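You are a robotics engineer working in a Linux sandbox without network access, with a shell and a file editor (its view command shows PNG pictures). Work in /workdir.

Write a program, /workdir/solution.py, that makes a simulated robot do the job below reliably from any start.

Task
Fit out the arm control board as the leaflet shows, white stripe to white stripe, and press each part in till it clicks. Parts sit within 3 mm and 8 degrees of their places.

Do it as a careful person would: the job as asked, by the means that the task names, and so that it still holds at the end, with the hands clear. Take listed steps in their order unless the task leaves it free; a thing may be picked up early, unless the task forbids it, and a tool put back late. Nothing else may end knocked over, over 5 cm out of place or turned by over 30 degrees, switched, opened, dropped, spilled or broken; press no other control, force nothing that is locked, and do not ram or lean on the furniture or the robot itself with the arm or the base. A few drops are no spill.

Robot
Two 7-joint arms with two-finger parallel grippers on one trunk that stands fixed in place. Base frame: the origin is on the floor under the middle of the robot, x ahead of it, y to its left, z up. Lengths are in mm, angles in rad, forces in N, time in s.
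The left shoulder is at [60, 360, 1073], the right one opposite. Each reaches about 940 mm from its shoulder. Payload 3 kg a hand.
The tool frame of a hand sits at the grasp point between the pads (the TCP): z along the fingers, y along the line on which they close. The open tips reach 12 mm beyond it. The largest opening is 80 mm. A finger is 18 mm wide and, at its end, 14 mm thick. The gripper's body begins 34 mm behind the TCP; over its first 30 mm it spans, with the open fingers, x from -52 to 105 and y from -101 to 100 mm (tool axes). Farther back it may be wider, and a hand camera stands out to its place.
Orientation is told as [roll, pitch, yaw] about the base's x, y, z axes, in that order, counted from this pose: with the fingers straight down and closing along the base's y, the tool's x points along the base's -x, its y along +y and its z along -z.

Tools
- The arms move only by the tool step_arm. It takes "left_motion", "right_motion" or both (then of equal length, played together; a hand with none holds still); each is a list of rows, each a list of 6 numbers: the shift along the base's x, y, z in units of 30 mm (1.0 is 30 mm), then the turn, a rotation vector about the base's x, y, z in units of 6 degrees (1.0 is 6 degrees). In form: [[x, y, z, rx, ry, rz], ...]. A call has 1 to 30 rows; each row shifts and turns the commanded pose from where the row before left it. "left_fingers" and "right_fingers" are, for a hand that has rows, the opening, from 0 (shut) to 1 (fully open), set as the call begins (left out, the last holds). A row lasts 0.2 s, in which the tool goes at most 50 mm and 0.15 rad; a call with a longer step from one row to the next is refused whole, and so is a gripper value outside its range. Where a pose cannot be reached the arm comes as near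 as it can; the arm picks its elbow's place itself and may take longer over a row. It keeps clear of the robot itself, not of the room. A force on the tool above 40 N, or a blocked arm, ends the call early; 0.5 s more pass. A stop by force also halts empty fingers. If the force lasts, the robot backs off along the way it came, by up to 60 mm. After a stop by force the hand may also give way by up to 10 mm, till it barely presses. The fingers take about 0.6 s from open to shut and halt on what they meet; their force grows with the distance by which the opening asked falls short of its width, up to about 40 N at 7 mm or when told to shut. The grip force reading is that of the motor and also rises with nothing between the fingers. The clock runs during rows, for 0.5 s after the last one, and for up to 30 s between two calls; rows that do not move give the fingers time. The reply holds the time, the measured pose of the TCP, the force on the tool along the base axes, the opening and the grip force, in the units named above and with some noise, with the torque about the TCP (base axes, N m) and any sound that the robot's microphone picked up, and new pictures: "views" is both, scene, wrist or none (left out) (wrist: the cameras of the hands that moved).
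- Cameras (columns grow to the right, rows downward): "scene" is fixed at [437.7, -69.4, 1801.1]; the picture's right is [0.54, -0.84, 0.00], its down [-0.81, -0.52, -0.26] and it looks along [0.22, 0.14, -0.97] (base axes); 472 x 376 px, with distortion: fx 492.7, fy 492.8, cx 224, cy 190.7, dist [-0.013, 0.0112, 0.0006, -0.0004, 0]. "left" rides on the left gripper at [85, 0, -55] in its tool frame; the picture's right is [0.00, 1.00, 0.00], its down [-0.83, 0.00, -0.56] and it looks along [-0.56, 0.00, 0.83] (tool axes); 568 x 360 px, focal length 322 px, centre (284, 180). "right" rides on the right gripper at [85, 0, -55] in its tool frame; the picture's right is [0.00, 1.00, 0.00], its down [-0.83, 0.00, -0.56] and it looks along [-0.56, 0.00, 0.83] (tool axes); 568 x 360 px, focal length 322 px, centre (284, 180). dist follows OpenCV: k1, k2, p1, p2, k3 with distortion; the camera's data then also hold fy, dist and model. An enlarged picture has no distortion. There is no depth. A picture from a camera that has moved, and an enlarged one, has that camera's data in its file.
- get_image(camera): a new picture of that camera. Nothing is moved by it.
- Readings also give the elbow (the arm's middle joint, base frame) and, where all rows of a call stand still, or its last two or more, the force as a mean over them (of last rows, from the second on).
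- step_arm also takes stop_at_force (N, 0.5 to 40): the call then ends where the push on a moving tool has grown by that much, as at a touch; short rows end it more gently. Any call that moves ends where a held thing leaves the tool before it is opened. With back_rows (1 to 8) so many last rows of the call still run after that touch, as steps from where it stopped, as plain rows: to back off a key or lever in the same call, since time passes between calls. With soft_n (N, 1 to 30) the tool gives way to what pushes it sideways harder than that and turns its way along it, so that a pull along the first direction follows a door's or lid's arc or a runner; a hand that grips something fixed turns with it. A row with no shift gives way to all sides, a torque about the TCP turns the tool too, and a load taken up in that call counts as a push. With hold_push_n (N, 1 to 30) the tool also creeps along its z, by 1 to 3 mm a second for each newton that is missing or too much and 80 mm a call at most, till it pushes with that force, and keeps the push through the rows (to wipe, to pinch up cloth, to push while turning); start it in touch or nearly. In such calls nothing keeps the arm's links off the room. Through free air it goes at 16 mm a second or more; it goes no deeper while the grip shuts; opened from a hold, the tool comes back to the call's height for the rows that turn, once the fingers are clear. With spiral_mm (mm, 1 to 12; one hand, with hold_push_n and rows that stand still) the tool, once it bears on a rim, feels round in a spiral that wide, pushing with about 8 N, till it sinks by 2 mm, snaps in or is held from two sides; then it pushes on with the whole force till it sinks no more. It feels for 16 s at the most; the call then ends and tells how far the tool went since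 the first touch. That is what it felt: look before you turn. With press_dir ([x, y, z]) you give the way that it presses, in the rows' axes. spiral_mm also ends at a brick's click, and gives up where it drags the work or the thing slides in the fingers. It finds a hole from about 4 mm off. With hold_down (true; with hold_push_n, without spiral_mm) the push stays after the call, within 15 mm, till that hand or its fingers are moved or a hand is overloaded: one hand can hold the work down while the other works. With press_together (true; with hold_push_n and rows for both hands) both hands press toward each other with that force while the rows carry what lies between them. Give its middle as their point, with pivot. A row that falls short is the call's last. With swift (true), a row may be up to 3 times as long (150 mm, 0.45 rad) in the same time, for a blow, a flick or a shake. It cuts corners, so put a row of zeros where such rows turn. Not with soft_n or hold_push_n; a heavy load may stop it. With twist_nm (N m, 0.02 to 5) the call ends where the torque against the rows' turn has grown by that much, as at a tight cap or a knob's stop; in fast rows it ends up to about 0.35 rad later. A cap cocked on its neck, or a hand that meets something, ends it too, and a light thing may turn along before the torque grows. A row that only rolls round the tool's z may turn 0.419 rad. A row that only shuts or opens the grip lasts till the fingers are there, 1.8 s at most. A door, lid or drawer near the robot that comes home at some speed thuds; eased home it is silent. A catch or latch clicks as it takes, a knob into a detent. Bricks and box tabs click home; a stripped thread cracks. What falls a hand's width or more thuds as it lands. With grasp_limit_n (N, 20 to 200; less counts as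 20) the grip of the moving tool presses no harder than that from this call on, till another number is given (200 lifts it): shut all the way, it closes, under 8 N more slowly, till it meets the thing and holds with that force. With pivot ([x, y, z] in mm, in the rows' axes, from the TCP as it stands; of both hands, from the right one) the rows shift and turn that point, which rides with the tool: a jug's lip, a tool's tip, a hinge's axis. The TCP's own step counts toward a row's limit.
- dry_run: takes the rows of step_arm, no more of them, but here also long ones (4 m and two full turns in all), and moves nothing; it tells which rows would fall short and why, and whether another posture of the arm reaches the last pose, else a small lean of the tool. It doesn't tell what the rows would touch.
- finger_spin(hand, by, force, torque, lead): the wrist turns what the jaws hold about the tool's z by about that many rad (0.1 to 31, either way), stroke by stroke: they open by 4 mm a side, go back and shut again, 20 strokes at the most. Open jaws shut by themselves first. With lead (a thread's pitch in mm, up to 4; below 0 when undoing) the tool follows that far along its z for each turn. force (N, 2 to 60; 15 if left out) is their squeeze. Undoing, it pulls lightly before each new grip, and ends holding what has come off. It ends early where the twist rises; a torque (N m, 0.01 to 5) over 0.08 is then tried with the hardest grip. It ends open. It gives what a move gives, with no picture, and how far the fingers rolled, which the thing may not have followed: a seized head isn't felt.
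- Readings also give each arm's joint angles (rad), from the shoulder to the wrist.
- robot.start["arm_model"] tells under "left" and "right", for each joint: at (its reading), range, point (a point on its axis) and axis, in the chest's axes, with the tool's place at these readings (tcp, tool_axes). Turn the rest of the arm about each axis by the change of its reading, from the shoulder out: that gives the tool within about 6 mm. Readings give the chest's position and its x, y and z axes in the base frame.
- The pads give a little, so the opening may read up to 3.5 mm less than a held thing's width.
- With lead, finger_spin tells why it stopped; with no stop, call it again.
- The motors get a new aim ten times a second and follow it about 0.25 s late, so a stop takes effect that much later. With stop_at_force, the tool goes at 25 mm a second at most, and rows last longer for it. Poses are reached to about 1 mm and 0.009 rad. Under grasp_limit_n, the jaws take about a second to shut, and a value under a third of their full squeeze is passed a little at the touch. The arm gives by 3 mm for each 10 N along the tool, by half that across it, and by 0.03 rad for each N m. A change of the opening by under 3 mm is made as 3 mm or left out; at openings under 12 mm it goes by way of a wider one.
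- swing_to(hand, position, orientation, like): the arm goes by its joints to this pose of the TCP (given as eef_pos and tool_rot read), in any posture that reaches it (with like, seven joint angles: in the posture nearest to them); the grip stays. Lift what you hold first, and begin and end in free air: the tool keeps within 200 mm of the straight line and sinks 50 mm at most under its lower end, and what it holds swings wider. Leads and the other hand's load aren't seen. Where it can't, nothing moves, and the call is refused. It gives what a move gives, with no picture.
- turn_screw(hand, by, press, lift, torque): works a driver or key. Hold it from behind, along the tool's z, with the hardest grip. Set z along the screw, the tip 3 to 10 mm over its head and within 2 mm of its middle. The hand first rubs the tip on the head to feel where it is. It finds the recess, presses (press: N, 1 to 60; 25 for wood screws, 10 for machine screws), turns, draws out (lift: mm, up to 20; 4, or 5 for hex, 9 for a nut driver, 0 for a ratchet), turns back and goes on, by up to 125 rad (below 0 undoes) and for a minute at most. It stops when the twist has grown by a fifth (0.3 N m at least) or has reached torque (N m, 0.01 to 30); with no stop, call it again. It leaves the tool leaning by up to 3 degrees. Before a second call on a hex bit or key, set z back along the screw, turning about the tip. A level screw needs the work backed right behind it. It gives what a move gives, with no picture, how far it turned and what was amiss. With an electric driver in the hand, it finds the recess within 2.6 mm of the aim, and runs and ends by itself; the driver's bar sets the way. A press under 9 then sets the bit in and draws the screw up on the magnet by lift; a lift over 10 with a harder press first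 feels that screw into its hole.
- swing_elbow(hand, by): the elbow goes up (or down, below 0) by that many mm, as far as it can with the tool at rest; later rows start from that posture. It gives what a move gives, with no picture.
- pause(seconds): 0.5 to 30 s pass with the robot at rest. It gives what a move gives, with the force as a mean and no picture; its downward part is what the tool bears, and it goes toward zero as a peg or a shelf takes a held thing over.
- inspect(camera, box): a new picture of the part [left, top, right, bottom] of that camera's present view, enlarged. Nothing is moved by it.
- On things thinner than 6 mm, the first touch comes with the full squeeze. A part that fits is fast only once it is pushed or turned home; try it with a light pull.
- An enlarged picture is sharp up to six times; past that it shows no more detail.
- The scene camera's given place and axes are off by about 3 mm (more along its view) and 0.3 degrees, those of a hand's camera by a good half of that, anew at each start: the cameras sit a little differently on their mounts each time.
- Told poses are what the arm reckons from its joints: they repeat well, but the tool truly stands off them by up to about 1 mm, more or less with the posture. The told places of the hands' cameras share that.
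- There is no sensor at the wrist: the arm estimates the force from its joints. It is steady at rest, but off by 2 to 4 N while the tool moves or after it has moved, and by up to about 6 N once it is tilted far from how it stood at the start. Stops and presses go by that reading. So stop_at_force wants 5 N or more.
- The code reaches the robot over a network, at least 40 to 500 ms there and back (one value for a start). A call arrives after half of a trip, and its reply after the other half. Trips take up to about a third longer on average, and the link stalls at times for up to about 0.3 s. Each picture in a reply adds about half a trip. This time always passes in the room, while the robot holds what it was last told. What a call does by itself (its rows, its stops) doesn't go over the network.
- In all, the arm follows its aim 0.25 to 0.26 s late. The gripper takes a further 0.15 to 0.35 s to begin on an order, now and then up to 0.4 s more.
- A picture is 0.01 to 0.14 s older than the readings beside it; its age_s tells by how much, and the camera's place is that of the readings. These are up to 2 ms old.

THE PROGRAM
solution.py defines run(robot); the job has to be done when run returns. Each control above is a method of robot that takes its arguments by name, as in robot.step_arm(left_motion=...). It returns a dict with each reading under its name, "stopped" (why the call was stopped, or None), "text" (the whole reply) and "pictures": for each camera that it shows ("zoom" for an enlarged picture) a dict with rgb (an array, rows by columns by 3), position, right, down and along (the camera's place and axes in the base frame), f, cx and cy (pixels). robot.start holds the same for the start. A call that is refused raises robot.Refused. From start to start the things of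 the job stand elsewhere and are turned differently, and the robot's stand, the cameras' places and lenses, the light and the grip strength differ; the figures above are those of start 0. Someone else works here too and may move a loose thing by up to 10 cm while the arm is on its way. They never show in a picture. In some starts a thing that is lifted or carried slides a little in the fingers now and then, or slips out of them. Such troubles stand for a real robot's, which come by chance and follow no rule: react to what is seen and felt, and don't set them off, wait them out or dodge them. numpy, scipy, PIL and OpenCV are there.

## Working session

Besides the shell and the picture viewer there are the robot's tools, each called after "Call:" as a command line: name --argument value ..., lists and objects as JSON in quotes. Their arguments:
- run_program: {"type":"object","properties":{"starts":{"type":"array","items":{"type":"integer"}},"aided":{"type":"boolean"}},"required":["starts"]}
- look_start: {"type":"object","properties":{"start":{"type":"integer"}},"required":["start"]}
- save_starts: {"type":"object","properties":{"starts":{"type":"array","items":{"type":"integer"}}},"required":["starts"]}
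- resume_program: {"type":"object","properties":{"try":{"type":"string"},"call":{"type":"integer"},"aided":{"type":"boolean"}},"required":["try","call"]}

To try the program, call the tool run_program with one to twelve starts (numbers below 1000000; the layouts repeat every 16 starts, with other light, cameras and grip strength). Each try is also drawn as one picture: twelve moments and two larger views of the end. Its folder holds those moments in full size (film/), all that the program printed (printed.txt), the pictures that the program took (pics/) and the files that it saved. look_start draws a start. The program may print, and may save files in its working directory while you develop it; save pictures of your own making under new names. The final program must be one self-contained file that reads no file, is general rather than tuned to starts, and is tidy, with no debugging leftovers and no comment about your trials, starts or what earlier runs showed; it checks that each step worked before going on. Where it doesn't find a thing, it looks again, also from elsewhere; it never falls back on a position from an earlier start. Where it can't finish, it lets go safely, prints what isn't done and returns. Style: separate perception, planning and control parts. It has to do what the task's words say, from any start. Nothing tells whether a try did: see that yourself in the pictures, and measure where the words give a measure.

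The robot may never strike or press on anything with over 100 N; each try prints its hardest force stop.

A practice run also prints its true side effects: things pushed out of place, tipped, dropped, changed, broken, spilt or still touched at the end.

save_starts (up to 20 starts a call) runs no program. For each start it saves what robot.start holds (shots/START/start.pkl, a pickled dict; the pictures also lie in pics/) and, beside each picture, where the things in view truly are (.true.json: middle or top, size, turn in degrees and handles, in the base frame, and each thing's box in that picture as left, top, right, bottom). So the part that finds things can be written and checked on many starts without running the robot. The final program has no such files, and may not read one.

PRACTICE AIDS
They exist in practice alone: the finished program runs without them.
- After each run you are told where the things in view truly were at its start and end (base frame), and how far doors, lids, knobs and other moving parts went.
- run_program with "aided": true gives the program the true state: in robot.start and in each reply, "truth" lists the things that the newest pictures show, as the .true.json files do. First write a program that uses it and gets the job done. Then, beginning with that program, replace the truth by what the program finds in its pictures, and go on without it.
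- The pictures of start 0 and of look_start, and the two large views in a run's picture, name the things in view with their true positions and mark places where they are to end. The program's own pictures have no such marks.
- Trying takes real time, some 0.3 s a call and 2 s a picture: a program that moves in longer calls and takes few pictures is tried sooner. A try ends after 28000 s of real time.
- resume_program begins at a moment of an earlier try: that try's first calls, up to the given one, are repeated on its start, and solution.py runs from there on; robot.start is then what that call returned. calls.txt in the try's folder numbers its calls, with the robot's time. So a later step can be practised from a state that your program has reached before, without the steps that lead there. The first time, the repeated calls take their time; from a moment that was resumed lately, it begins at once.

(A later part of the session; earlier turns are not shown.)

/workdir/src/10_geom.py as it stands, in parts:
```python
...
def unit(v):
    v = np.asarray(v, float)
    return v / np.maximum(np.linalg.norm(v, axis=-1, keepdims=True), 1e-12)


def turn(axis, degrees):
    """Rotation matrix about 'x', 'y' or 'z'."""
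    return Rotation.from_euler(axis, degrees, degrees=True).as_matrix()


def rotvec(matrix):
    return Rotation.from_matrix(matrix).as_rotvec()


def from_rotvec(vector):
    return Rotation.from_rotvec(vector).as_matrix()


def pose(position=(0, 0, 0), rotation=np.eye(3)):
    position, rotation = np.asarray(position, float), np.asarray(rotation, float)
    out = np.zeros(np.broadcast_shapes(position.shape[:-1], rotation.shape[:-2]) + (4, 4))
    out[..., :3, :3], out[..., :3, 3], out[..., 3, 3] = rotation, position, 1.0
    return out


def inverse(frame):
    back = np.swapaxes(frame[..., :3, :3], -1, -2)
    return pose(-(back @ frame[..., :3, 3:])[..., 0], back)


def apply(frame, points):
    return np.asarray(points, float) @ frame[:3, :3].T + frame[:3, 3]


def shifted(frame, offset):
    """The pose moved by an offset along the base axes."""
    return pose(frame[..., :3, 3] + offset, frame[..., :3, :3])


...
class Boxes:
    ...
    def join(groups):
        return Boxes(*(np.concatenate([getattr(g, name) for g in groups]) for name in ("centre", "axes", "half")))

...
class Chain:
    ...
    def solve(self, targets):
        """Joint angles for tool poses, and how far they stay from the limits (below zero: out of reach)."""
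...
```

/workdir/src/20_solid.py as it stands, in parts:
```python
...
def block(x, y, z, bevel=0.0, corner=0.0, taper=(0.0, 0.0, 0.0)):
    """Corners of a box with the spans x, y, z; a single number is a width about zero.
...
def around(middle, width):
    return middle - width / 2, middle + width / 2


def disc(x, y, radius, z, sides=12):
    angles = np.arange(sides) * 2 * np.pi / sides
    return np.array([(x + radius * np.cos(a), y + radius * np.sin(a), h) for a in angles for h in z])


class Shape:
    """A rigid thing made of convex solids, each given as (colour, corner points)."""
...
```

```bash
cd /workdir && cat > src/30_see.py <<'EOF'


# ======================================================================================
# Perception
# ======================================================================================

# Colour: log(R/G), log(B/G), the least share of that left by shade or glare, scatter, darkest and brightest value.
SWATCHES = {
    MAT: (-0.29, 0.27, 0.75, 0.045, 20, 230),
    FOAM: (0.36, 0.05, 0.85, 0.05, 35, 255),
    TABLE: (0.02, -0.02, 0.5, 0.045, 60, 255),
    STEEL: (0.0, 0.01, 0.5, 0.045, 50, 255),
    LACQUER: (-0.68, -0.25, 0.1, 0.08, 20, 220),
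    BLACK: (0.0, 0.0, 0.5, 0.09, 0, 75),
    WHITE: (0.0, 0.0, 0.5, 0.05, 110, 255),
    SILVER: (0.0, 0.0, 0.5, 0.07, 40, 255),
    GOLD: (0.25, -0.85, 0.4, 0.11, 45, 255),
    GREEN: (-0.8, -0.5, 0.7, 0.09, 25, 220),
    TEAL: (-0.8, 0.03, 0.5, 0.09, 15, 170),
    PURPLE: (0.7, 1.0, 0.45, 0.14, 15, 220),
    RED: (1.1, 0.08, 0.65, 0.12, 25, 255),
    YELLOW: (0.22, -1.6, 0.6, 0.14, 50, 255),
    CYAN: (-0.95, 0.47, 0.7, 0.075, 25, 230),
    NAVY: (-0.76, 0.72, 0.6, 0.08, 20, 230),
}
LEVELS = 52


def chroma(rgb):
    logs = np.log(np.asarray(rgb, np.float32) + 8)
    return logs[..., [0, 2]] - logs[..., 1:2]


class Palette:
    """Tells how well a pixel of one camera suits each colour."""

    def __init__(self, gains=(1.0, 1.0, 1.0)):
        self.gains = np.array(gains)
        steps = np.linspace(0, 1, LEVELS) ** 2 * 255
        rgb = np.stack(np.meshgrid(steps, steps, steps, indexing="ij"), -1).reshape(-1, 3) * self.gains
        tint, value = chroma(rgb), rgb.max(1)
        self.table = np.zeros((len(rgb), OTHER + 1), np.float32)
        for colour, (u, v, fade, scatter, darkest, brightest) in SWATCHES.items():
            full = np.array([u, v]) + 1e-6
            share = np.clip(tint @ full / (full @ full), fade * np.minimum(value / 60, 1), 1.12)
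            off = np.linalg.norm(tint - share[:, None] * full, axis=1) / (scatter + 1.2 / (value + 8))
            beyond = np.maximum(np.log((darkest + 8) / (value + 8)), np.log((value + 8) / (brightest + 8))).clip(0)
            self.table[:, colour] = np.exp(-0.5 * (off - 1).clip(0) ** 2 - 0.5 * (beyond / 0.25) ** 2)

    def index(self, rgb):
        level = (np.sqrt(np.asarray(rgb, np.float32) / 255) * (LEVELS - 1) + 0.5).astype(np.int32)
        return (level[..., 0] * LEVELS + level[..., 1]) * LEVELS + level[..., 2]

    def suits(self, rgb):
        return self.table[self.index(rgb)]


class View:
    """A picture with the pose of its camera; screens are the (shape, pose) pairs that may hide things in it."""

    def __init__(self, picture, camera, palette, screens=()):
        self.rgb, self.focal = picture["rgb"], picture["f"]
        self.centre = np.array([picture["cx"], picture["cy"]]) - 0.5
        self.size = np.array(self.rgb.shape[1::-1])
        self.camera, self.palette, self.screens = camera, palette, list(screens)
        self.blurred = {}

    @property
    def eye(self):
        return self.camera[:3, 3]

    def project(self, points):
        local = (points - self.eye) @ self.camera[:3, :3]
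        return self.centre + self.focal * local[..., :2] / np.maximum(local[..., 2:], 1e-3)

    def shows(self, points, border=2):
        pixels = self.project(points)
        return ((pixels >= border) & (pixels < self.size - border)).all(-1)

    def grain(self, point):
        """Size of a pixel at a point."""
        return (point - self.eye) @ self.camera[:3, 2] / self.focal

    def sample(self, points, step):
        """Colours at a 2-D array of points that lie about step apart."""
        blur = int(np.clip(np.round(2 * np.log2(step / self.grain(points.reshape(-1, 3)[0]))), 0, 8))
        if blur not in self.blurred:
            self.blurred[blur] = cv2.GaussianBlur(self.rgb.astype(np.float32), (0, 0), 0.5 * 2 ** (blur / 2))
        pixels = self.project(points).astype(np.float32)
        return cv2.remap(self.blurred[blur], pixels, None, cv2.INTER_LINEAR, borderMode=cv2.BORDER_REPLICATE)

    def cast(self, rays, bodies):
        """Distance to the nearest of the bodies along each ray from the camera, and its colour."""
        depth, colour = np.full(len(rays), np.inf), np.full(len(rays), OTHER)
        for shape, frame in bodies:
            found, tint, _ = shape.cast(apply(inverse(frame), self.eye), rays @ frame[:3, :3])
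            colour, depth = np.where(found < depth, tint, colour), np.minimum(found, depth)
        return depth, colour


class Scan:
    """Lines across the edges of a shape in one view, with the evidence for the edge at each step along them."""

    STEPS = np.arange(-15, 16)

    def __init__(self, view, shape, frame, reach, count):
        grain = view.grain(apply(frame, shape.middle))
        self.step = max(reach / 12, 0.6 * grain)
        self.noise = 0.07 + 0.35 * grain
        eye = apply(inverse(frame), view.eye)
        sight = shape.edge_points - eye
        facing = (shape.edge_sides @ sight[:, :, None] < 0).any((1, 2))
        self.index = np.flatnonzero(facing & view.shows(apply(frame, shape.edge_points), 4))[:2 * count]
        across, colours = self._visible(view, shape, frame, eye, max(0.3, 1.2 * grain), count)
        self.local = shape.edge_points[self.index]
        self.points, self.across = apply(frame, self.local), across @ frame[:3, :3].T
        self.offsets = self.STEPS[3:-3] * self.step
        self.evidence = self._evidence(view, colours) if len(self.index) else np.zeros((0, len(self.offsets)))

    def _visible(self, view, shape, frame, eye, aside, count):
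        """Keeps the edge points that nothing hides and that part unlike faces; gives the colours on both sides."""
        sight = shape.edge_points[self.index] - eye
        across = np.cross(unit(sight), shape.edge_ways[self.index])
        broadside = np.linalg.norm(across, axis=1) > 0.3
        across = unit(across)
        rays = unit(np.vstack([sight, sight - aside * across, sight + aside * across]))
        depth, colours, normals = shape.cast(eye, rays)
        screen = view.cast(rays @ frame[:3, :3].T, view.screens)[0].reshape(3, -1)
        distance = np.linalg.norm(sight, axis=1)
        colours, normals = colours.reshape(3, -1)[1:], normals.reshape(3, -1, 3)[1:]
        seen = (depth[:len(sight)] > distance - 0.15) & (screen.min(0) > distance - 0.5)
        parting = (colours[0] != colours[1]) | (((normals[0] * normals[1]).sum(1) < 0.8) & (colours[0] != OTHER))
        keep = np.flatnonzero(broadside & seen & parting)[:count]
        self.index = self.index[keep]
        return across[keep], colours[:, keep]

    def _evidence(self, view, colours):
        rgb = view.sample(self.points[:, None] + self.STEPS[:, None] * self.step * self.across[:, None], self.step)
        slope = np.linalg.norm(rgb[:, 2:] - rgb[:, :-2], axis=2)
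        peak = cv2.dilate(slope, np.ones((1, 5)))[:, 2:-2] + 1e-3
        floor = 2.5 + 0.05 * rgb[:, 3:-3].max(2)
        edge = (slope[:, 2:-2] / peak) ** 4 * peak ** 2 / (peak ** 2 + floor ** 2)
        index = view.palette.index(rgb)
        sides = index[:, :-6], index[:, 6:]
        for own, other, pixels in zip(colours, colours[::-1], sides):
            suits = view.palette.table[pixels, np.where(own == OTHER, other, own)[:, None]]
            edge *= np.where((own == OTHER)[:, None], 1 - 0.7 * suits, 0.1 + 0.9 * suits)
        self.weights = np.where(colours[0] == colours[1], 0.4, 1.0)
        return edge

    def match(self, frame, shift, spread):
        """For each line, how far its edge lies from that of the shape at this pose, and the trust in that."""
        points = apply(frame, self.local)
        gap = self.offsets - ((points + shift - self.points) * self.across).sum(1)[:, None]
        belief = self.evidence * np.exp(-0.5 * (gap / spread) ** 2)
        total = belief.sum(1) + 1e-9
        return points, (belief * gap).sum(1) / total, total / (total + 0.25)


@dataclass
class Fit:
    pose: np.ndarray
    support: float
    shifts: np.ndarray


def fit(shape, frame, views, reaches=(3.0, 1.4, 0.7), doubt=(8, 8, 8, 25, 25, 25), axes=np.eye(3), slack=0.5,
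        count=260):
    """Moves a shape from a first guess till its edges lie on those in the views.

    The doubt in the guess is given in mm and degrees along some axes; each view may be off by about slack.
    """
    guess, shifts, support = frame, np.zeros((len(views), 3)), 0.0
    spin = np.kron(np.eye(2), axes)
    anchor = spin @ np.diag(1 / np.r_[doubt[:3], np.radians(doubt[3:])] ** 2) @ spin.T
    for reach in reaches:
        scans = [Scan(view, shape, shifted(frame, shift), reach, count) for view, shift in zip(views, shifts)]
        for spread in (5.0, 4.0, 3.0, 2.5, 2.0, 1.5, 1.2):
            middle = apply(frame, shape.middle)
            normal = np.diag(np.r_[np.zeros(6), np.full(shifts.size, slack ** -2.0)])
            normal[:6, :6] = anchor
            back = np.r_[apply(guess, shape.middle) - middle, rotvec(guess[:3, :3] @ frame[:3, :3].T)]
            pull = np.r_[anchor @ back, -shifts.ravel() / slack ** 2]
            agreed = asked = 0.0
            for k, scan in enumerate(scans):
                if not len(scan.index):
                    continue
                points, gap, trust = scan.match(frame, shifts[k], spread * scan.step)
                trust *= scan.weights
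                agreed, asked = agreed + trust.sum(), asked + scan.weights.sum()
                rows = np.hstack([scan.across, np.cross(points - middle, scan.across), scan.across])
                weighed = rows.T * trust * 20 / (max(len(gap), 60) * max(scan.noise, scan.step / 2) ** 2)
                slots = np.r_[0:6, 6 + 3 * k:9 + 3 * k]
                normal[np.ix_(slots, slots)] += weighed @ rows
                pull[slots] += weighed @ gap
            move = np.linalg.solve(normal, pull) * (1.5 if spread > 2.2 else 1.0)
            rotation = from_rotvec(move[3:6])
            frame = pose(middle + move[:3] - rotation @ middle, rotation) @ frame
            shifts += move[6:].reshape(-1, 3)
            support = agreed / max(asked, 20)
    return Fit(frame, support, shifts)
EOF
cat > dev/lib.py <<'EOF'
import glob,pickle,time,sys,os
for _f in sorted(glob.glob('/workdir/src/*.py')):
    exec(compile(open(_f).read(),_f,'exec'),globals())
np.set_printoptions(precision=2,suppress=True,linewidth=170)
def campose(p): return pose(p['position'],Rotation.from_matrix(np.array([p['right'],p['down'],p['along']]).T).as_matrix())
def overlay(view,shape,frame,sc=1.0,col=(0,255,255),im=None,reach=.7):
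    if im is None: im=cv2.resize(view.rgb[...,::-1].copy(),None,fx=sc,fy=sc,interpolation=cv2.INTER_CUBIC if sc>1 else cv2.INTER_AREA)
    s=Scan(view,shape,frame,reach,4000)
    if len(s.index):
        _,g,t=s.match(frame,np.zeros(3),1.5*s.step)
        for (u,v),w in zip((view.project(s.points)+.5)*sc,t):
            if 0<=u<im.shape[1] and 0<=v<im.shape[0]:
                cv2.circle(im,(int((u-.5)*16),int((v-.5)*16)),10,col if w>.4 else (0,0,255),-1,cv2.LINE_8,4)
    return im
def sheet(ims,cols,out):
    h=max(i.shape[0] for i in ims);w=max(i.shape[1] for i in ims)
    W=np.zeros(((len(ims)+cols-1)//cols*h,cols*w,3),np.uint8)
    for k,i in enumerate(ims): W[k//cols*h:k//cols*h+i.shape[0],k%cols*w:k%cols*w+i.shape[1]]=i
    cv2.imwrite(out,W)
EOF
cat > dev/pmodels.py <<'EOF'
from lib import *
from types import SimpleNamespace as NS
def plug(p):
    S=[(GREEN,block(p.w,p.t,(0,p.h),bevel=p.bev))]
    for x,w in((p.x1,p.w1),(p.x2,p.w2)): S.append((GREEN,block(around(x,w),p.pt,(-p.pl,0),taper=(p.dx,p.dy,p.dh))))
    for k in range(4):
        S.append((BLACK,block(around((k-1.5)*p.pitch,p.sw),(p.t/2,p.t/2+.05),around(p.sz,p.sh))))
        S.append((SILVER,disc((k-1.5)*p.pitch,0,p.sr,(p.h,p.h+.15),8)))
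    return S
plug.p=dict(w=22,t=10,h=15,bev=.7,x1=-4.8,w1=9.5,x2=6.8,w2=5,pt=6,pl=6,dx=.6,dy=.6,dh=2,pitch=5,sw=3.4,sz=8.5,sh=4.4,sr=1.7)
def fuse(p,c=CYAN):
    S=[(c,block(p.w,p.t,(0,p.h1),bevel=p.bev)),(c,block(p.w2,p.t2,(p.h1,p.h),bevel=p.bev))]
    for x in(-p.x,p.x): S.append((SILVER,block(around(x,p.bw),p.bt,(-p.pl,0),taper=(p.dx,p.dy,p.dh))))
    return S
fuse.p=dict(w=18.6,t=4.4,h1=10.5,h=13,w2=19,t2=5,bev=.4,x=4.7,bw=5.2,bt=1.2,pl=6,dx=.35,dy=.3,dh=2)
def relay(p):
    S=[(NAVY,block(p.w,p.t,(0,p.h),bevel=p.bev))]
    for x in(-p.x,p.x): S.append((SILVER,block(around(x,p.bt),p.bw,(-p.pl,0),taper=(p.dx,p.dy,p.dh))))
    return S
relay.p=dict(w=19,t=15,h=16,bev=.6,x=6,bw=8,bt=1.4,pl=6,dx=.35,dy=.35,dh=2)
def carrier(p,c,n):
    S=[(c,block(p.w,p.l,(p.z0,p.z1))),(WHITE,block(p.w-.2,(-p.l/2+.1,-p.l/2+p.sw),(p.z1,p.z1+p.st)))]
    for x in(-p.x,p.x):
        S.append((BLACK,block(around(x,p.hw),around(p.py,n*2.54),(0,p.z0))))
        for k in range(n): S.append((GOLD,block(around(x,p.pw),around(p.py+(k-(n-1)/2)*2.54,p.pv),(-p.pl,p.z2))))
    return S
def driver(p,c=PURPLE):
    S=carrier(p,c,8)+[(c,block(p.cw,(p.y0,p.y1),(p.z1,p.zb)))]
    for k in range(5): S.append((c,block(around((k-2)*(p.cw-p.ft)/4,p.ft),(p.y0,p.y1),(p.zb,p.h))))
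    return S
driver.p=dict(w=16,l=23,z0=2.5,z1=4.1,z2=4.9,sw=4,st=.3,x=6.35,hw=2.5,py=0,pw=.8,pv=.8,pl=6,cw=11,y0=-4.5,y1=9.5,zb=7,ft=1.2,h=16.1)
def processor(p): return carrier(p,BLACK,14)+[(SILVER,block(p.cw,(p.y0,p.y1),(p.z1,p.h),bevel=p.bev))]
processor.p=dict(w=23,l=42,z0=2.5,z1=4.1,z2=4.9,sw=4,st=.3,x=8.89,hw=2.5,py=0,pw=.8,pv=.8,pl=6,cw=13,y0=-7,y1=19,h=10.1,bev=.4)
def network(p): return carrier(p,TEAL,8)+[(SILVER,block(p.cw,(p.y0,p.y1),(p.z1,p.h),bevel=p.bev))]
network.p=dict(w=20,l=30,z0=2.5,z1=4.1,z2=4.9,sw=4,st=.3,x=7.62,hw=2.5,py=0,pw=.8,pv=.8,pl=6,cw=13,y0=-1.5,y1=11.5,h=10.1,bev=.4)
def fan(p):
    S=[(BLACK,block(p.w,p.t,(p.z0,p.z1),corner=p.c1)),(BLACK,block(p.fw,p.t,(p.z1,p.h),corner=p.c2))]
    for x in(-p.x,p.x):
        S+=[(BLACK,block(around(x,p.lt),p.lw,(0,p.z0))),(BLACK,block(around(x,p.bt),p.bw,(-p.pl,0),taper=(p.dx,p.dy,p.dh)))]
    for x,y in itertools.product((-p.s,p.s),repeat=2): S.append((SILVER,disc(x,y,p.sr,(p.h,p.h+.4),8)))
    return S
fan.p=dict(w=86,t=40,z0=22,z1=24.6,h=34.6,c1=2.5,c2=2.5,fw=40,x=35,lt=6,lw=22,bt=3,bw=16,pl=6,dx=.6,dy=.6,dh=2,s=16,sr=2)
def arming(p):
    S=[(YELLOW,block(p.w,p.t,(0,p.h),bevel=p.bev))]
    for x,w,t in((p.x1,p.w1,p.t1),(p.x2,p.w2,p.t2)): S.append((YELLOW,block(around(x,w),t,(-p.pl,0),taper=(p.dx,p.dy,p.dh))))
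    rings=[np.array([((p.R+p.r*np.cos(b))*np.cos(a),p.r*np.sin(b),p.zc+(p.R+p.r*np.cos(b))*np.sin(a)) for b in np.arange(6)*np.pi/3]) for a in np.linspace(0,np.pi,7)]
    return S+[(RED,np.vstack(pair)) for pair in zip(rings,rings[1:])]
arming.p=dict(w=20,t=10,h=18,bev=1.2,x1=-3.8,w1=7.5,t1=7.5,x2=5,w2=4.5,t2=4.5,pl=6,dx=.8,dy=.8,dh=2.5,R=5.2,r=1.7,zc=18)
def dimfit(build,sets,fixed=(),iters=5,sig=.7,reaches=None,slack=.7,count=900):
    """sets: list of [views, pose]; fits the sizes jointly with the poses"""
    p=dict(build.p); p0=dict(p); names=[k for k in p if k not in fixed]
    for it in range(iters):
        sh=Shape(build(NS(**p)),.5); V=sh.corners
        dV=[(np.vstack([q for _,q in build(NS(**{**p,k:p[k]+.01}))])-V)/.01 for k in names]
        H=np.eye(len(names))/sig**2; g=np.array([p0[k]-p[k] for k in names])/sig**2; sup=[]
        reach=reaches[it] if reaches else (2 if it<1 else 1.2 if it<3 else .7)
        for st in sets:
            views=st[0]; r=fit(sh,st[1],views,reaches=(3,reach) if it<1 else (1.5,reach),slack=slack); st[1]=r.pose; sup.append(r.support); st[2:]=[r.shifts]
            n=len(names); m=n+6+3*len(views); A=np.zeros((m,m)); b=np.zeros(m)
            for k,v in enumerate(views):
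                s=Scan(v,sh,shifted(r.pose,r.shifts[k]),reach,count)
                if not len(s.index): continue
                pts,gap,tr=s.match(r.pose,r.shifts[k],(4 if it<iters-2 else 2)*s.step); e=sh.ends[s.index]; t=sh.shares[s.index]
                al=s.across@r.pose[:3,:3]
                J=np.zeros((len(gap),m)); J[:,:n]=np.stack([((d[e[:,0]]*(1-t)+d[e[:,1]]*t)*al).sum(1) for d in dV],1)
                J[:,n:n+3]=s.across; J[:,n+3:n+6]=np.cross(pts-r.pose[:3,3],s.across); J[:,n+6+3*k:n+9+3*k]=s.across
                W=J.T*tr*s.weights*60/len(gap)/s.noise**2; A+=W@J; b+=W@gap
            A[n:,n:]+=np.diag(np.r_[np.full(6,1e-4),np.full(3*len(views),1/slack**2)]); b[n+6:]-=r.shifts.ravel()/slack**2
            K=A[:n,n:]@np.linalg.inv(A[n:,n:]); H+=A[:n,:n]-K@A[n:,:n]; g+=b[:n]-K@b[n:]
        d=np.linalg.solve(H,g)
        for k,x in zip(names,d): p[k]+=x
        for k in p:
            if k in('dx','dy') : p[k]=max(p[k],.1)
    sd=np.sqrt(np.diag(np.linalg.inv(H)))
    print(build.__name__,'support',np.round(sup,2),' '.join(f'{k}={p[k]:.2f}'+('?' if s>.15 else '') for k,s in zip(names,sd)))
    return p
EOF
cat > dev/t1.py <<'EOF'
from pmodels import *
D=pickle.load(open('/workdir/data/m.pkl','rb'))
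def gains(tint): return (np.exp(-0.29-tint[0]),1,np.exp(0.27-tint[1]))
def mat_tint(idx):
    t=np.vstack([chroma(cv2.blur(D[i][1]['rgb'],(5,5))[::4,::4]).reshape(-1,2) for i in idx]); c=np.array([-.22,.18])
    for r in(.15,.1,.06,.06): c=np.median(t[np.linalg.norm(t-c,axis=1)<r],0)
    return c
def mk(idx):
    pal=Palette(gains(mat_tint(idx))); return [View(D[i][1],campose(D[i][1]),pal) for i in idx]
def start(build,idx):
    views=mk(idx); t=D[idx[0]][0]; sh=Shape(build(NS(**build.p))); best=None
    for tilt in {t['tilt'],-t['tilt']}:
      for R in (turn('z',t['yaw'])@turn('x',tilt),turn('z',t['yaw'])@turn('y',tilt),turn('z',t['yaw']+180)@turn('x',tilt)):
        T=pose(np.array(t['centre'])-R@sh.middle,R); r=fit(sh,T,views,slack=1)
        if best is None or r.support>best.support: best=r
    return [views,best.pose]
R=lambda a,b:list(range(a,b+1))
G={plug:[R(0,5)],fuse:[R(6,11)],relay:[R(12,16)],processor:[R(17,22),R(68,73)],network:[R(23,28)],driver:[R(47,52)],fan:[R(53,58),R(59,64),R(74,78)],arming:[R(65,67),R(79,84)]}
if __name__=='__main__':
  ims=[]
  for b,sets in G.items():
    if len(sys.argv)>1 and b.__name__ not in sys.argv[1:]: continue
    t0=time.time(); S=[start(b,i) for i in sets]
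    p=dimfit(b,S,fixed=('w',) if b not in (fuse,) else ('w2',)); sh=Shape(b(NS(**p)),.5)
    for (views,T,sf),i in zip(S,sets):
        print('   ',apply(T,sh.middle)-D[i[0]][0]['centre'],round(time.time()-t0,1))
    pickle.dump((p,[(i,s[1],s[2]) for s,i in zip(S,sets)]),open(f'/workdir/data/fit_{b.__name__}.pkl','wb'))
    views,T,sf=S[-1]
    ims+=[overlay(views[k],sh,shifted(T,sf[k]),.9) for k in ((1,3) if len(sys.argv)!=2 else range(len(views)))]
  sheet(ims,3 if len(ims)<13 else 4,'/workdir/tmp/a.png')
EOF
cd dev && OPENBLAS_NUM_THREADS=1 python3 t1.py
```

```text
plug support [0.63] t=9.52 h=14.78 bev=0.14 x1=-4.60 w1=9.22 x2=6.55 w2=5.24 pt=5.02 pl=6.15 dx=0.68 dy=0.86 dh=1.58 pitch=5.06 sw=3.40? sz=8.50? sh=4.40? sr=1.94
    [-0.52  1.42 -1.35] 1.5
fuse support [0.71] w=18.71 t=3.83 h1=10.46 h=12.77 t2=4.97 bev=0.01 x=4.76 bw=5.02 bt=0.57 pl=6.02 dx=0.25 dy=0.29 dh=2.33?
    [-0.23  0.98 -0.14] 1.3
relay support [0.56] t=15.29 h=15.88 bev=0.22 x=5.99 bw=8.57? bt=1.24 pl=6.06 dx=0.31 dy=0.38? dh=1.54?
    [-0.62  1.08 -1.91] 1.0
processor support [0.69 0.7 ] l=41.88 z0=2.49 z1=4.22 z2=5.01 sw=4.20 st=0.08 x=8.93 hw=2.41? py=-0.02 pw=0.88 pv=0.88 pl=6.03 cw=13.03 y0=-7.01 y1=18.06 h=9.81 bev=0.07
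    [-0.26  1.27 -2.13] 3.4
    [-0.21 -0.37  1.22] 3.4
network support [0.65] l=29.79 z0=2.48? z1=4.20? z2=5.02? sw=4.13 st=0.08 x=7.60 hw=2.41? py=-0.08 pw=0.85 pv=0.83 pl=5.98? cw=12.92 y0=-1.02 y1=11.75 h=9.94? bev=0.02
    [-0.49  1.29 -1.73] 1.5
driver support [0.6] l=22.79 z0=2.43 z1=4.07 z2=4.92 sw=3.82? st=0.06 x=6.41 hw=2.44 py=-0.02 pw=0.71 pv=0.92 pl=6.05 cw=11.59? y0=-4.68 y1=8.95 zb=7.15? ft=1.31 h=16.18
    [ 0.68 -0.52  1.2 ] 1.9
fan support [0.73 0.72 0.61] t=39.88 z0=21.51 z1=24.11 h=34.21 c1=2.62 c2=2.60 fw=39.80 x=35.25 lt=5.83 lw=21.09 bt=3.24 bw=15.85? pl=6.38 dx=0.68 dy=1.02? dh=2.29? s=16.05 sr=2.04
    [ 0.82 -0.31  1.54] 4.6
    [ 0.95 -0.84  0.76] 4.6
    [-0.57  1.06 -2.23] 4.6
arming support [0.57 0.58] t=9.94 h=16.09 bev=0.85 x1=-3.99 w1=7.34 t1=6.13 x2=5.77 w2=4.17 t2=4.04 pl=6.00 dx=0.81 dy=0.84 dh=1.67 R=4.99 r=1.75 zc=17.80
    [ 0.5  -1.35  0.65] 2.3
    [ 0.18  0.86 -1.66] 2.3
```

View /workdir/tmp/a.png

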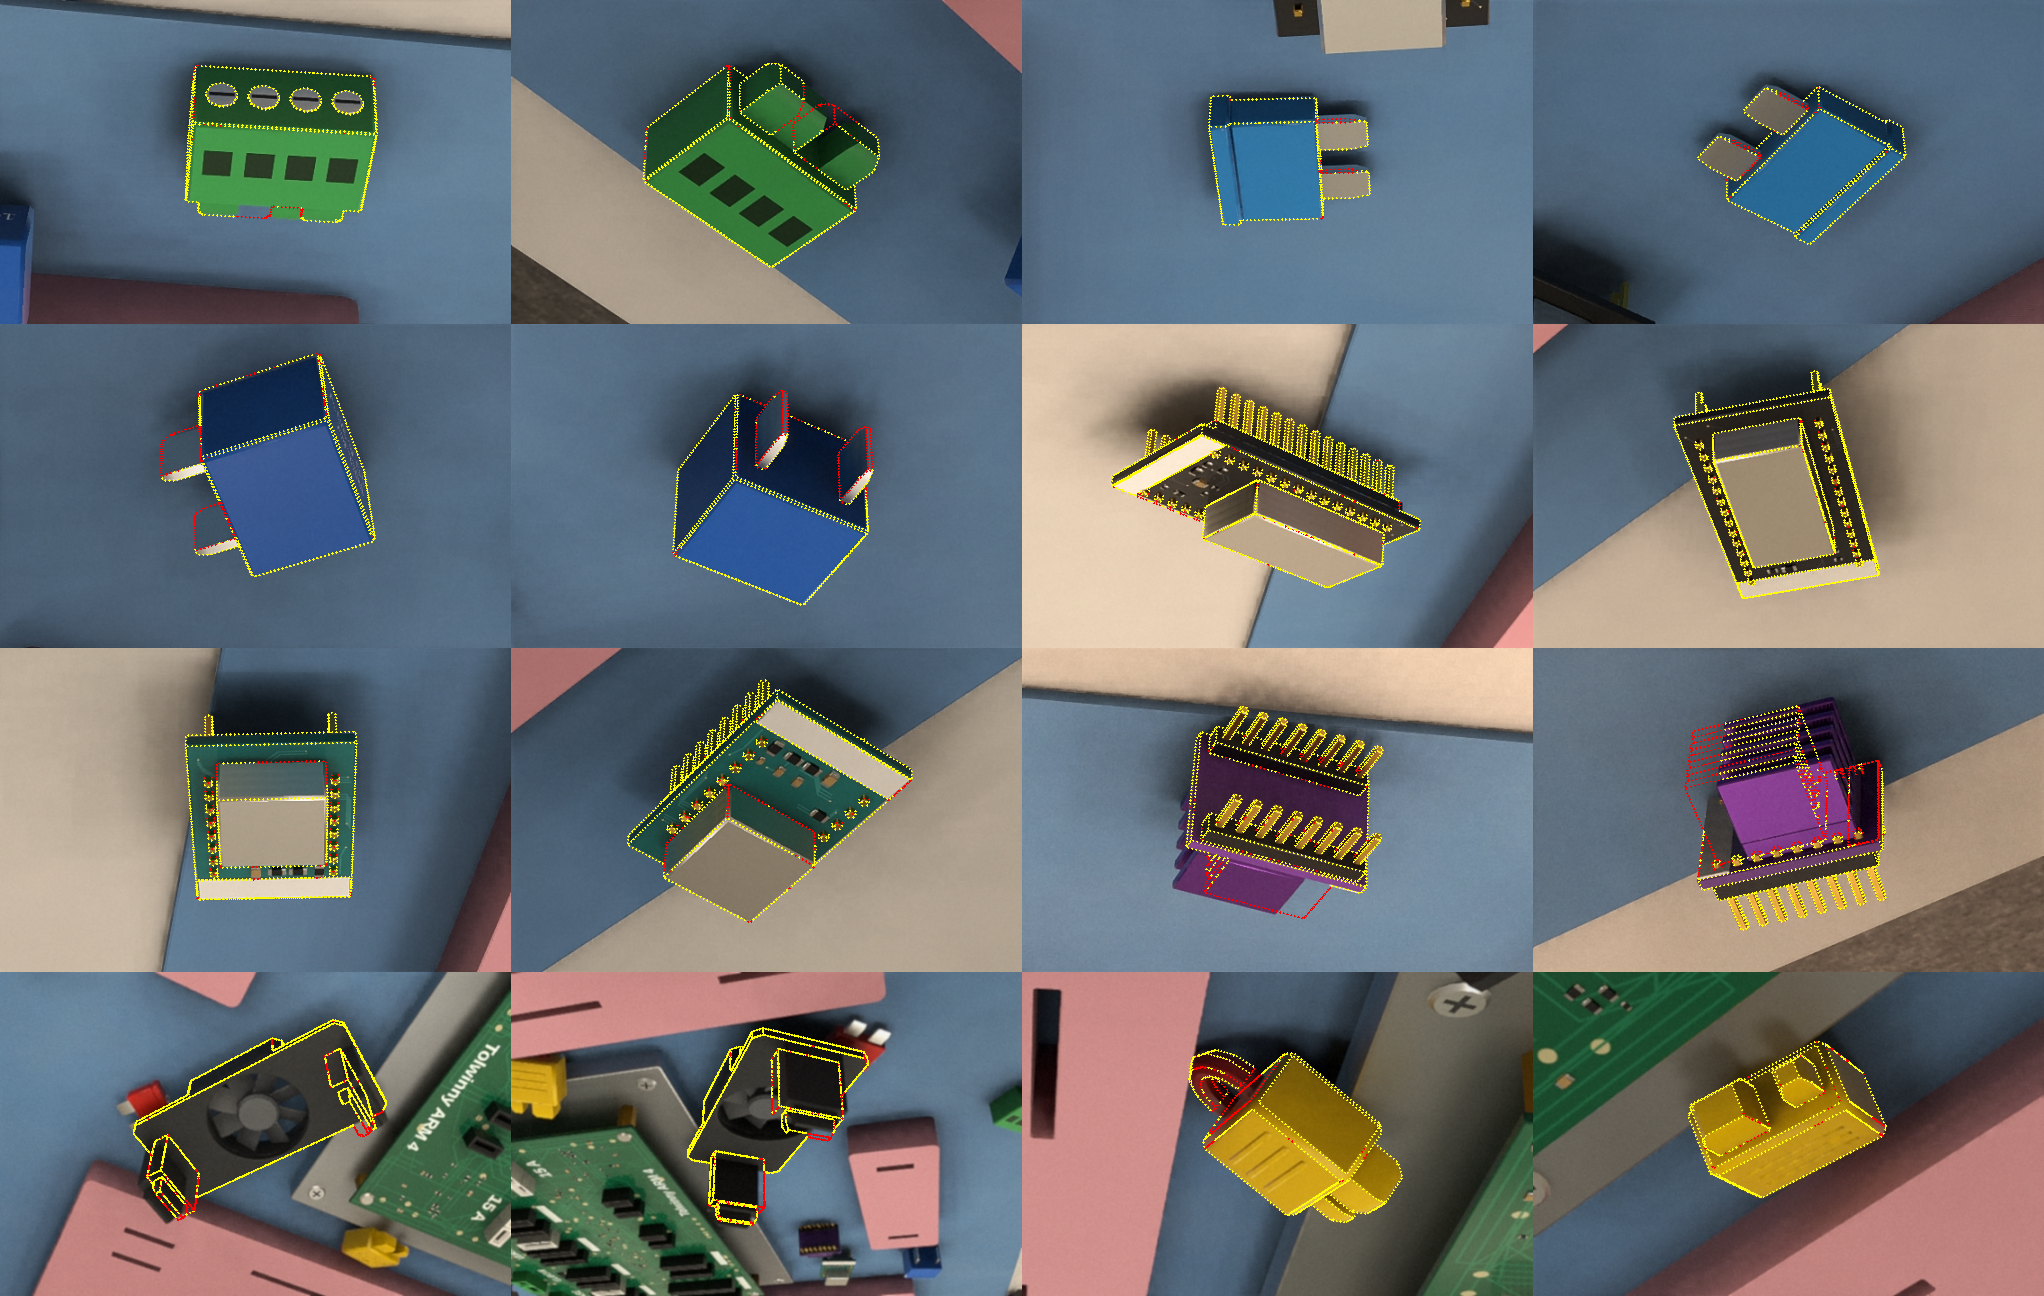

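```bash
cd /workdir/dev && python3 - <<'EOF'
import re
s=open('t1.py').read()
s=s.replace("""    for tilt in {t['tilt'],-t['tilt']}:
      for R in (turn('z',t['yaw'])@turn('x',tilt),turn('z',t['yaw'])@turn('y',tilt),turn('z',t['yaw']+180)@turn('x',tilt)):
""","""    for tilt in {t['tilt'],-t['tilt']}:
      for R in [turn('z',t['yaw'])@turn(a,tilt)@turn('z',b) for a in 'xy' for b in (0,180)]:
""").replace("fixed=('w',) if b not in (fuse,) else ('w2',)","fixed=('w','bev') if b not in (fuse,) else ('w2','bev')")
open('t1.py','w').write(s)
s=open('pmodels.py').read()
s=s.replace("""    for x in(-p.x,p.x):
        S+=[(BLACK,block(around(x,p.lt),p.lw,(0,p.z0))),(BLACK,block(around(x,p.bt),p.bw,(-p.pl,0),taper=(p.dx,p.dy,p.dh)))]""","""    for x,lw,bw in((-p.x,p.lw,p.bw),(p.x,p.lw,p.bw)):
        S+=[(BLACK,block(around(x,p.lt),lw,(0,p.z0))),(BLACK,block(around(x,p.bt),bw,(-p.pl,0),taper=(p.dx,p.dy,p.dh)))]""")
open('pmodels.py','w').write(s)
EOF
export OPENBLAS_NUM_THREADS=1; python3 t1.py plug driver fuse relay processor network arming; cp ../tmp/a.png ../tmp/b.png; python3 - <<'EOF'
from t1 import *
p,S=pickle.load(open('/workdir/data/fit_fan.pkl','rb')); sh=Shape(fan(NS(**p)),1.5); ims=[]
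for (idx,T,sf),ks in zip(S,((0,),(1,),(0,1,2,4))):
    V=mk(idx)
    for k in ks:
        im=overlay(V[k],sh,shifted(T,sf[k]),1.6)
        ims.append(im[:,150:-150])
sheet(ims,3,'/workdir/tmp/a.png')
EOF
```

```text
plug support [0.61] t=10.30 h=15.06 x1=-4.58 w1=9.18 x2=6.48 w2=5.32 pt=5.04 pl=5.83 dx=0.67 dy=0.83 dh=1.63 pitch=5.05 sw=3.40? sz=8.50? sh=4.40? sr=1.96
    [-0.57  1.42 -0.86] 1.6
fuse support [0.7] w=18.89 t=4.34 h1=10.38 h=12.90 t2=5.47 x=4.76 bw=5.04 bt=0.68 pl=5.98 dx=0.26 dy=0.34 dh=2.44?
    [-0.22  0.92 -0.11] 1.6
relay support [0.67] t=15.44 h=15.96 x=5.96 bw=8.14? bt=1.27 pl=5.97 dx=0.34 dy=0.34? dh=1.57?
    [-0.65  0.92 -1.57] 1.3
processor support [0.72 0.71] l=41.85 z0=2.41 z1=4.05 z2=4.93 sw=4.16 st=0.14 x=8.93 hw=2.49? py=-0.03 pw=0.88 pv=0.87 pl=6.10? cw=13.12 y0=-7.11 y1=18.09 h=9.98
    [-0.23  1.29 -2.03] 4.6
    [-0.2  -0.39  1.32] 4.6
network support [0.67] l=29.81 z0=2.44? z1=4.11? z2=5.00? sw=4.13 st=0.11 x=7.60 hw=2.44? py=-0.08 pw=0.85 pv=0.83 pl=5.99? cw=13.06 y0=-1.18 y1=11.88 h=10.07?
    [-0.46  1.3  -1.66] 1.6
driver support [0.66] l=22.78 z0=2.44 z1=4.08 z2=4.92 sw=4.14 st=0.05 x=6.42 hw=2.39 py=0.07 pw=0.61 pv=0.95 pl=6.08 cw=12.67 y0=-4.87 y1=8.99 zb=7.17? ft=1.80 h=15.95
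    [ 0.61 -0.44  1.38] 2.1
arming support [0.51 0.54] t=10.25 h=16.44 x1=-3.97 w1=7.36 t1=6.15 x2=5.76 w2=4.20 t2=4.01 pl=5.79 dx=0.81 dy=0.85 dh=1.74 R=4.97 r=1.76 zc=17.93
    [ 0.34 -1.32  0.8 ] 2.5
    [ 0.16  0.87 -1.39] 2.5
```

View /workdir/tmp/a.png

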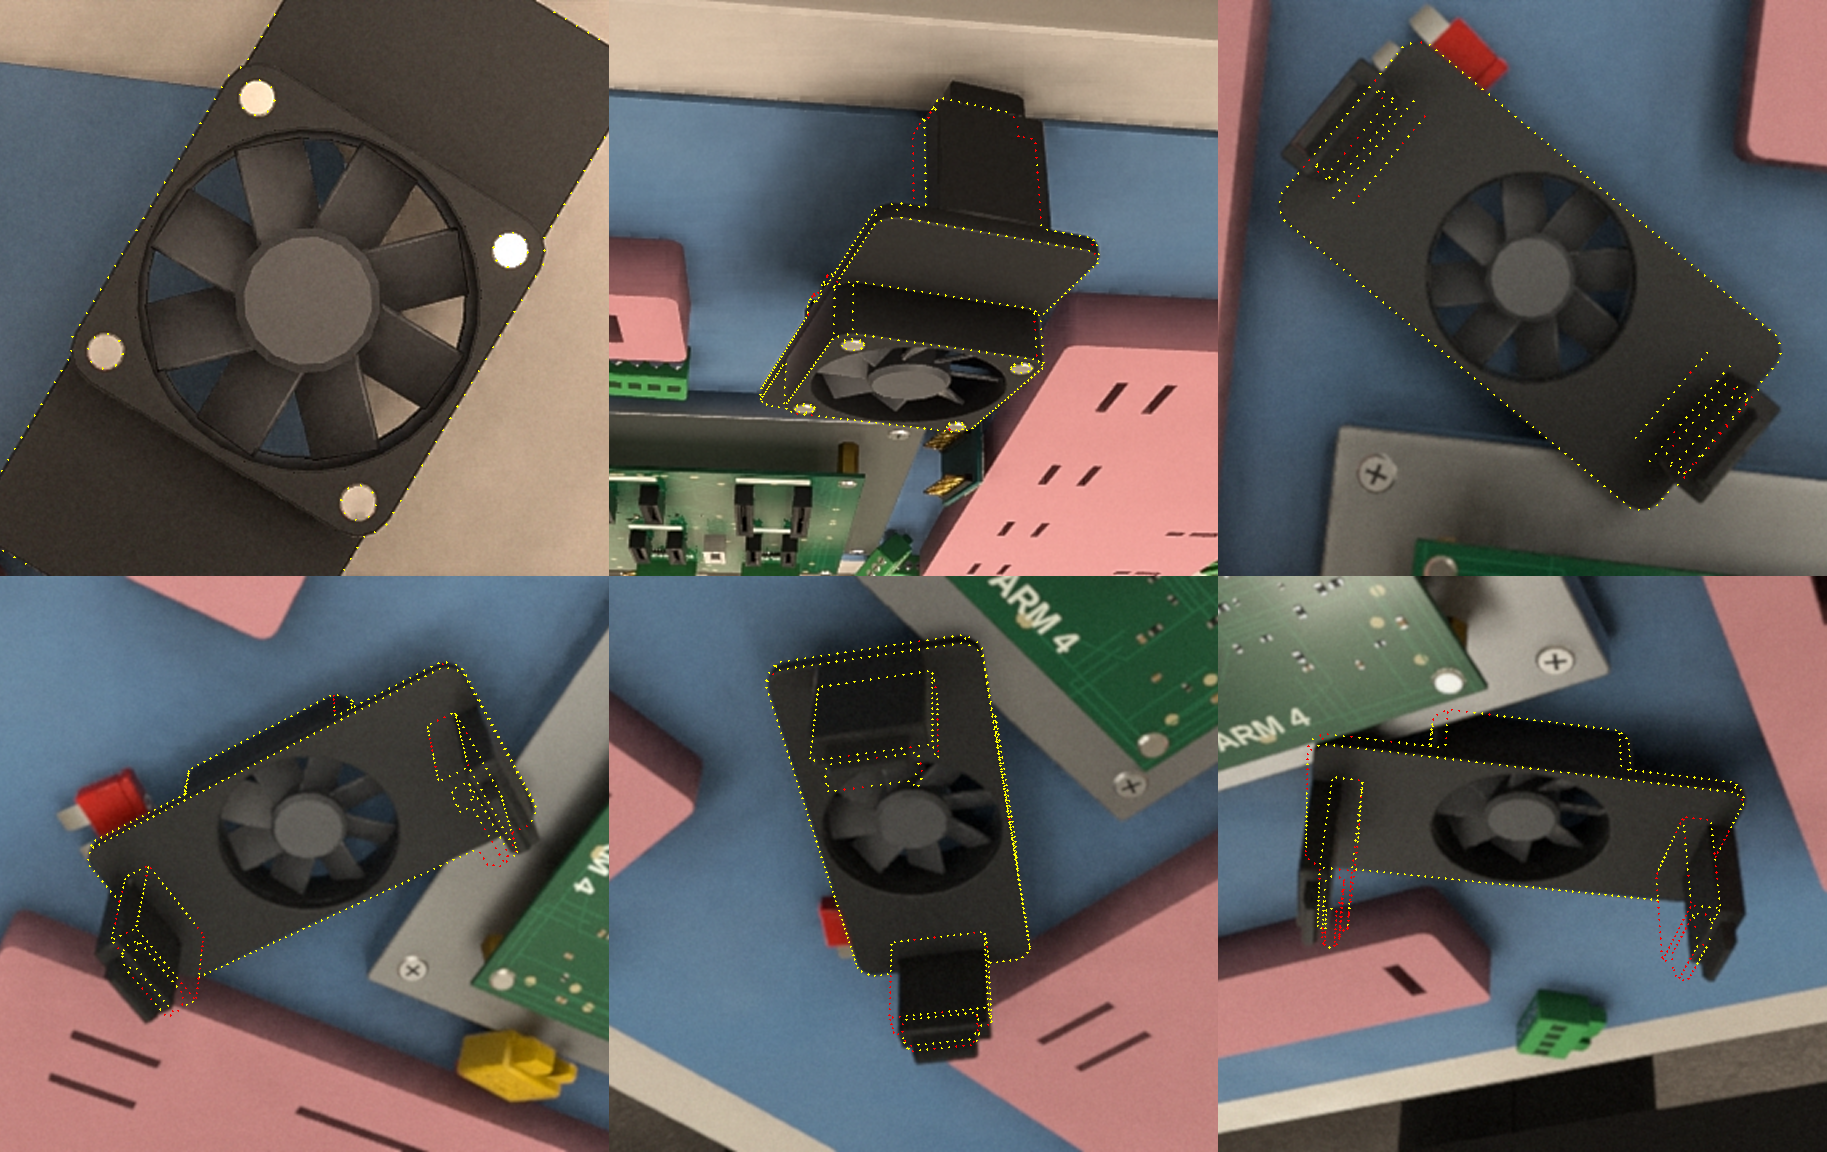

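```bash
cd /workdir/dev && python3 - <<'EOF'
s=open('pmodels.py').read()
s=s.replace("x=35,lt=6,lw=22,bt=3,bw=16","x=40,lt=4,lw=20,bt=2.5,bw=14").replace("S.append((BLACK,block(around((k-1.5)*p.pitch,p.sw)","S.append((LACQUER,block(around((k-1.5)*p.pitch,p.sw)")
s=s.replace("bev=.7,x1=-4.8,w1=9.5,x2=6.8,w2=5,pt=6,pl=6,dx=.6,dy=.6,dh=2,pitch=5,sw=3.4,sz=8.5,sh=4.4,sr=1.7","bev=.6,x1=-4.6,w1=9.2,x2=6.5,w2=5.3,pt=5,pl=6,dx=.7,dy=.8,dh=1.6,pitch=5.05,sw=3.4,sz=8.5,sh=4.4,sr=1.9")
s=s.replace("cw=11,y0=-4.5,y1=9.5,zb=7,ft=1.2","cw=13,y0=-5,y1=9,zb=7,ft=1.6").replace("h=18,bev=1.2,x1=-3.8,w1=7.5,t1=7.5,x2=5,w2=4.5,t2=4.5","h=16.4,bev=1.1,x1=-4,w1=7.3,t1=6.1,x2=5.8,w2=4.2,t2=4")
open('pmodels.py','w').write(s)
s=open('../src/30_see.py').read()
s=s.replace("floor = 2.5 + 0.05 * rgb[:, 3:-3].max(2)","floor = 1.5 + 2.5 * np.percentile(slope, 35) + 0.04 * rgb[:, 3:-3].max(2)").replace("peak ** 2 / (peak ** 2 + floor ** 2)","peak ** 3 / (peak ** 3 + floor ** 3)")
open('../src/30_see.py','w').write(s)
EOF
export OPENBLAS_NUM_THREADS=1; python3 t1.py plug driver fan arming;  python3 - <<'EOF'
from t1 import *
ims=[]
for b,sel in ((plug,[(0,0),(0,3)]),(driver,[(0,2),(0,3)]),(fan,[(1,1),(2,4)]),(arming,[(0,1),(0,2),(1,0)])):
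  p,S=pickle.load(open(f'/workdir/data/fit_{b.__name__}.pkl','rb')); sh=Shape(b(NS(**p)),1.5 if b is fan else .7)
  for j,k in sel:
        idx,T,sf=S[j]; V=mk(idx)
        im=overlay(V[k],sh,shifted(T,sf[k]),1.4)
        ims.append(im[20:-20,130:-130])
sheet(ims,3,'/workdir/tmp/a.png')
EOF
```

```text
plug support [0.72] t=10.08 h=15.03 x1=-4.56 w1=9.20 x2=6.67 w2=5.02 pt=4.95 pl=5.94 dx=0.83 dy=0.90 dh=1.36 pitch=5.03 sw=3.45 sz=8.23 sh=4.45 sr=1.97
    [-0.54  1.42 -0.98] 1.9
driver support [0.67] l=22.86 z0=2.45 z1=4.08 z2=4.95 sw=4.15 st=0.06 x=6.41 hw=2.47 py=0.03 pw=0.71 pv=0.92 pl=6.04 cw=12.92 y0=-4.91 y1=8.93 zb=7.07? ft=1.40 h=15.94
    [ 0.56 -0.47  1.3 ] 2.3
fan support [0.76 0.78 0.74] t=39.86 z0=22.01 z1=24.64 h=34.74 c1=2.63 c2=2.51 fw=39.74 x=40.19 lt=5.59 lw=19.60 bt=2.92 bw=13.81 pl=6.09 dx=0.63 dy=0.62 dh=1.29? s=16.04 sr=2.03
    [ 0.86 -0.29  1.52] 5.8
    [ 0.92 -0.82  0.71] 5.8
    [-0.74  1.01 -2.32] 5.8
arming support [0.5  0.55] t=10.20 h=16.16 x1=-4.00 w1=7.34 t1=6.05 x2=5.76 w2=4.14 t2=4.02 pl=5.92 dx=0.81 dy=0.83 dh=1.65 R=4.82 r=1.79 zc=18.08
    [ 0.31 -1.47  0.89] 4.3
    [ 0.14  0.77 -1.39] 4.3
```

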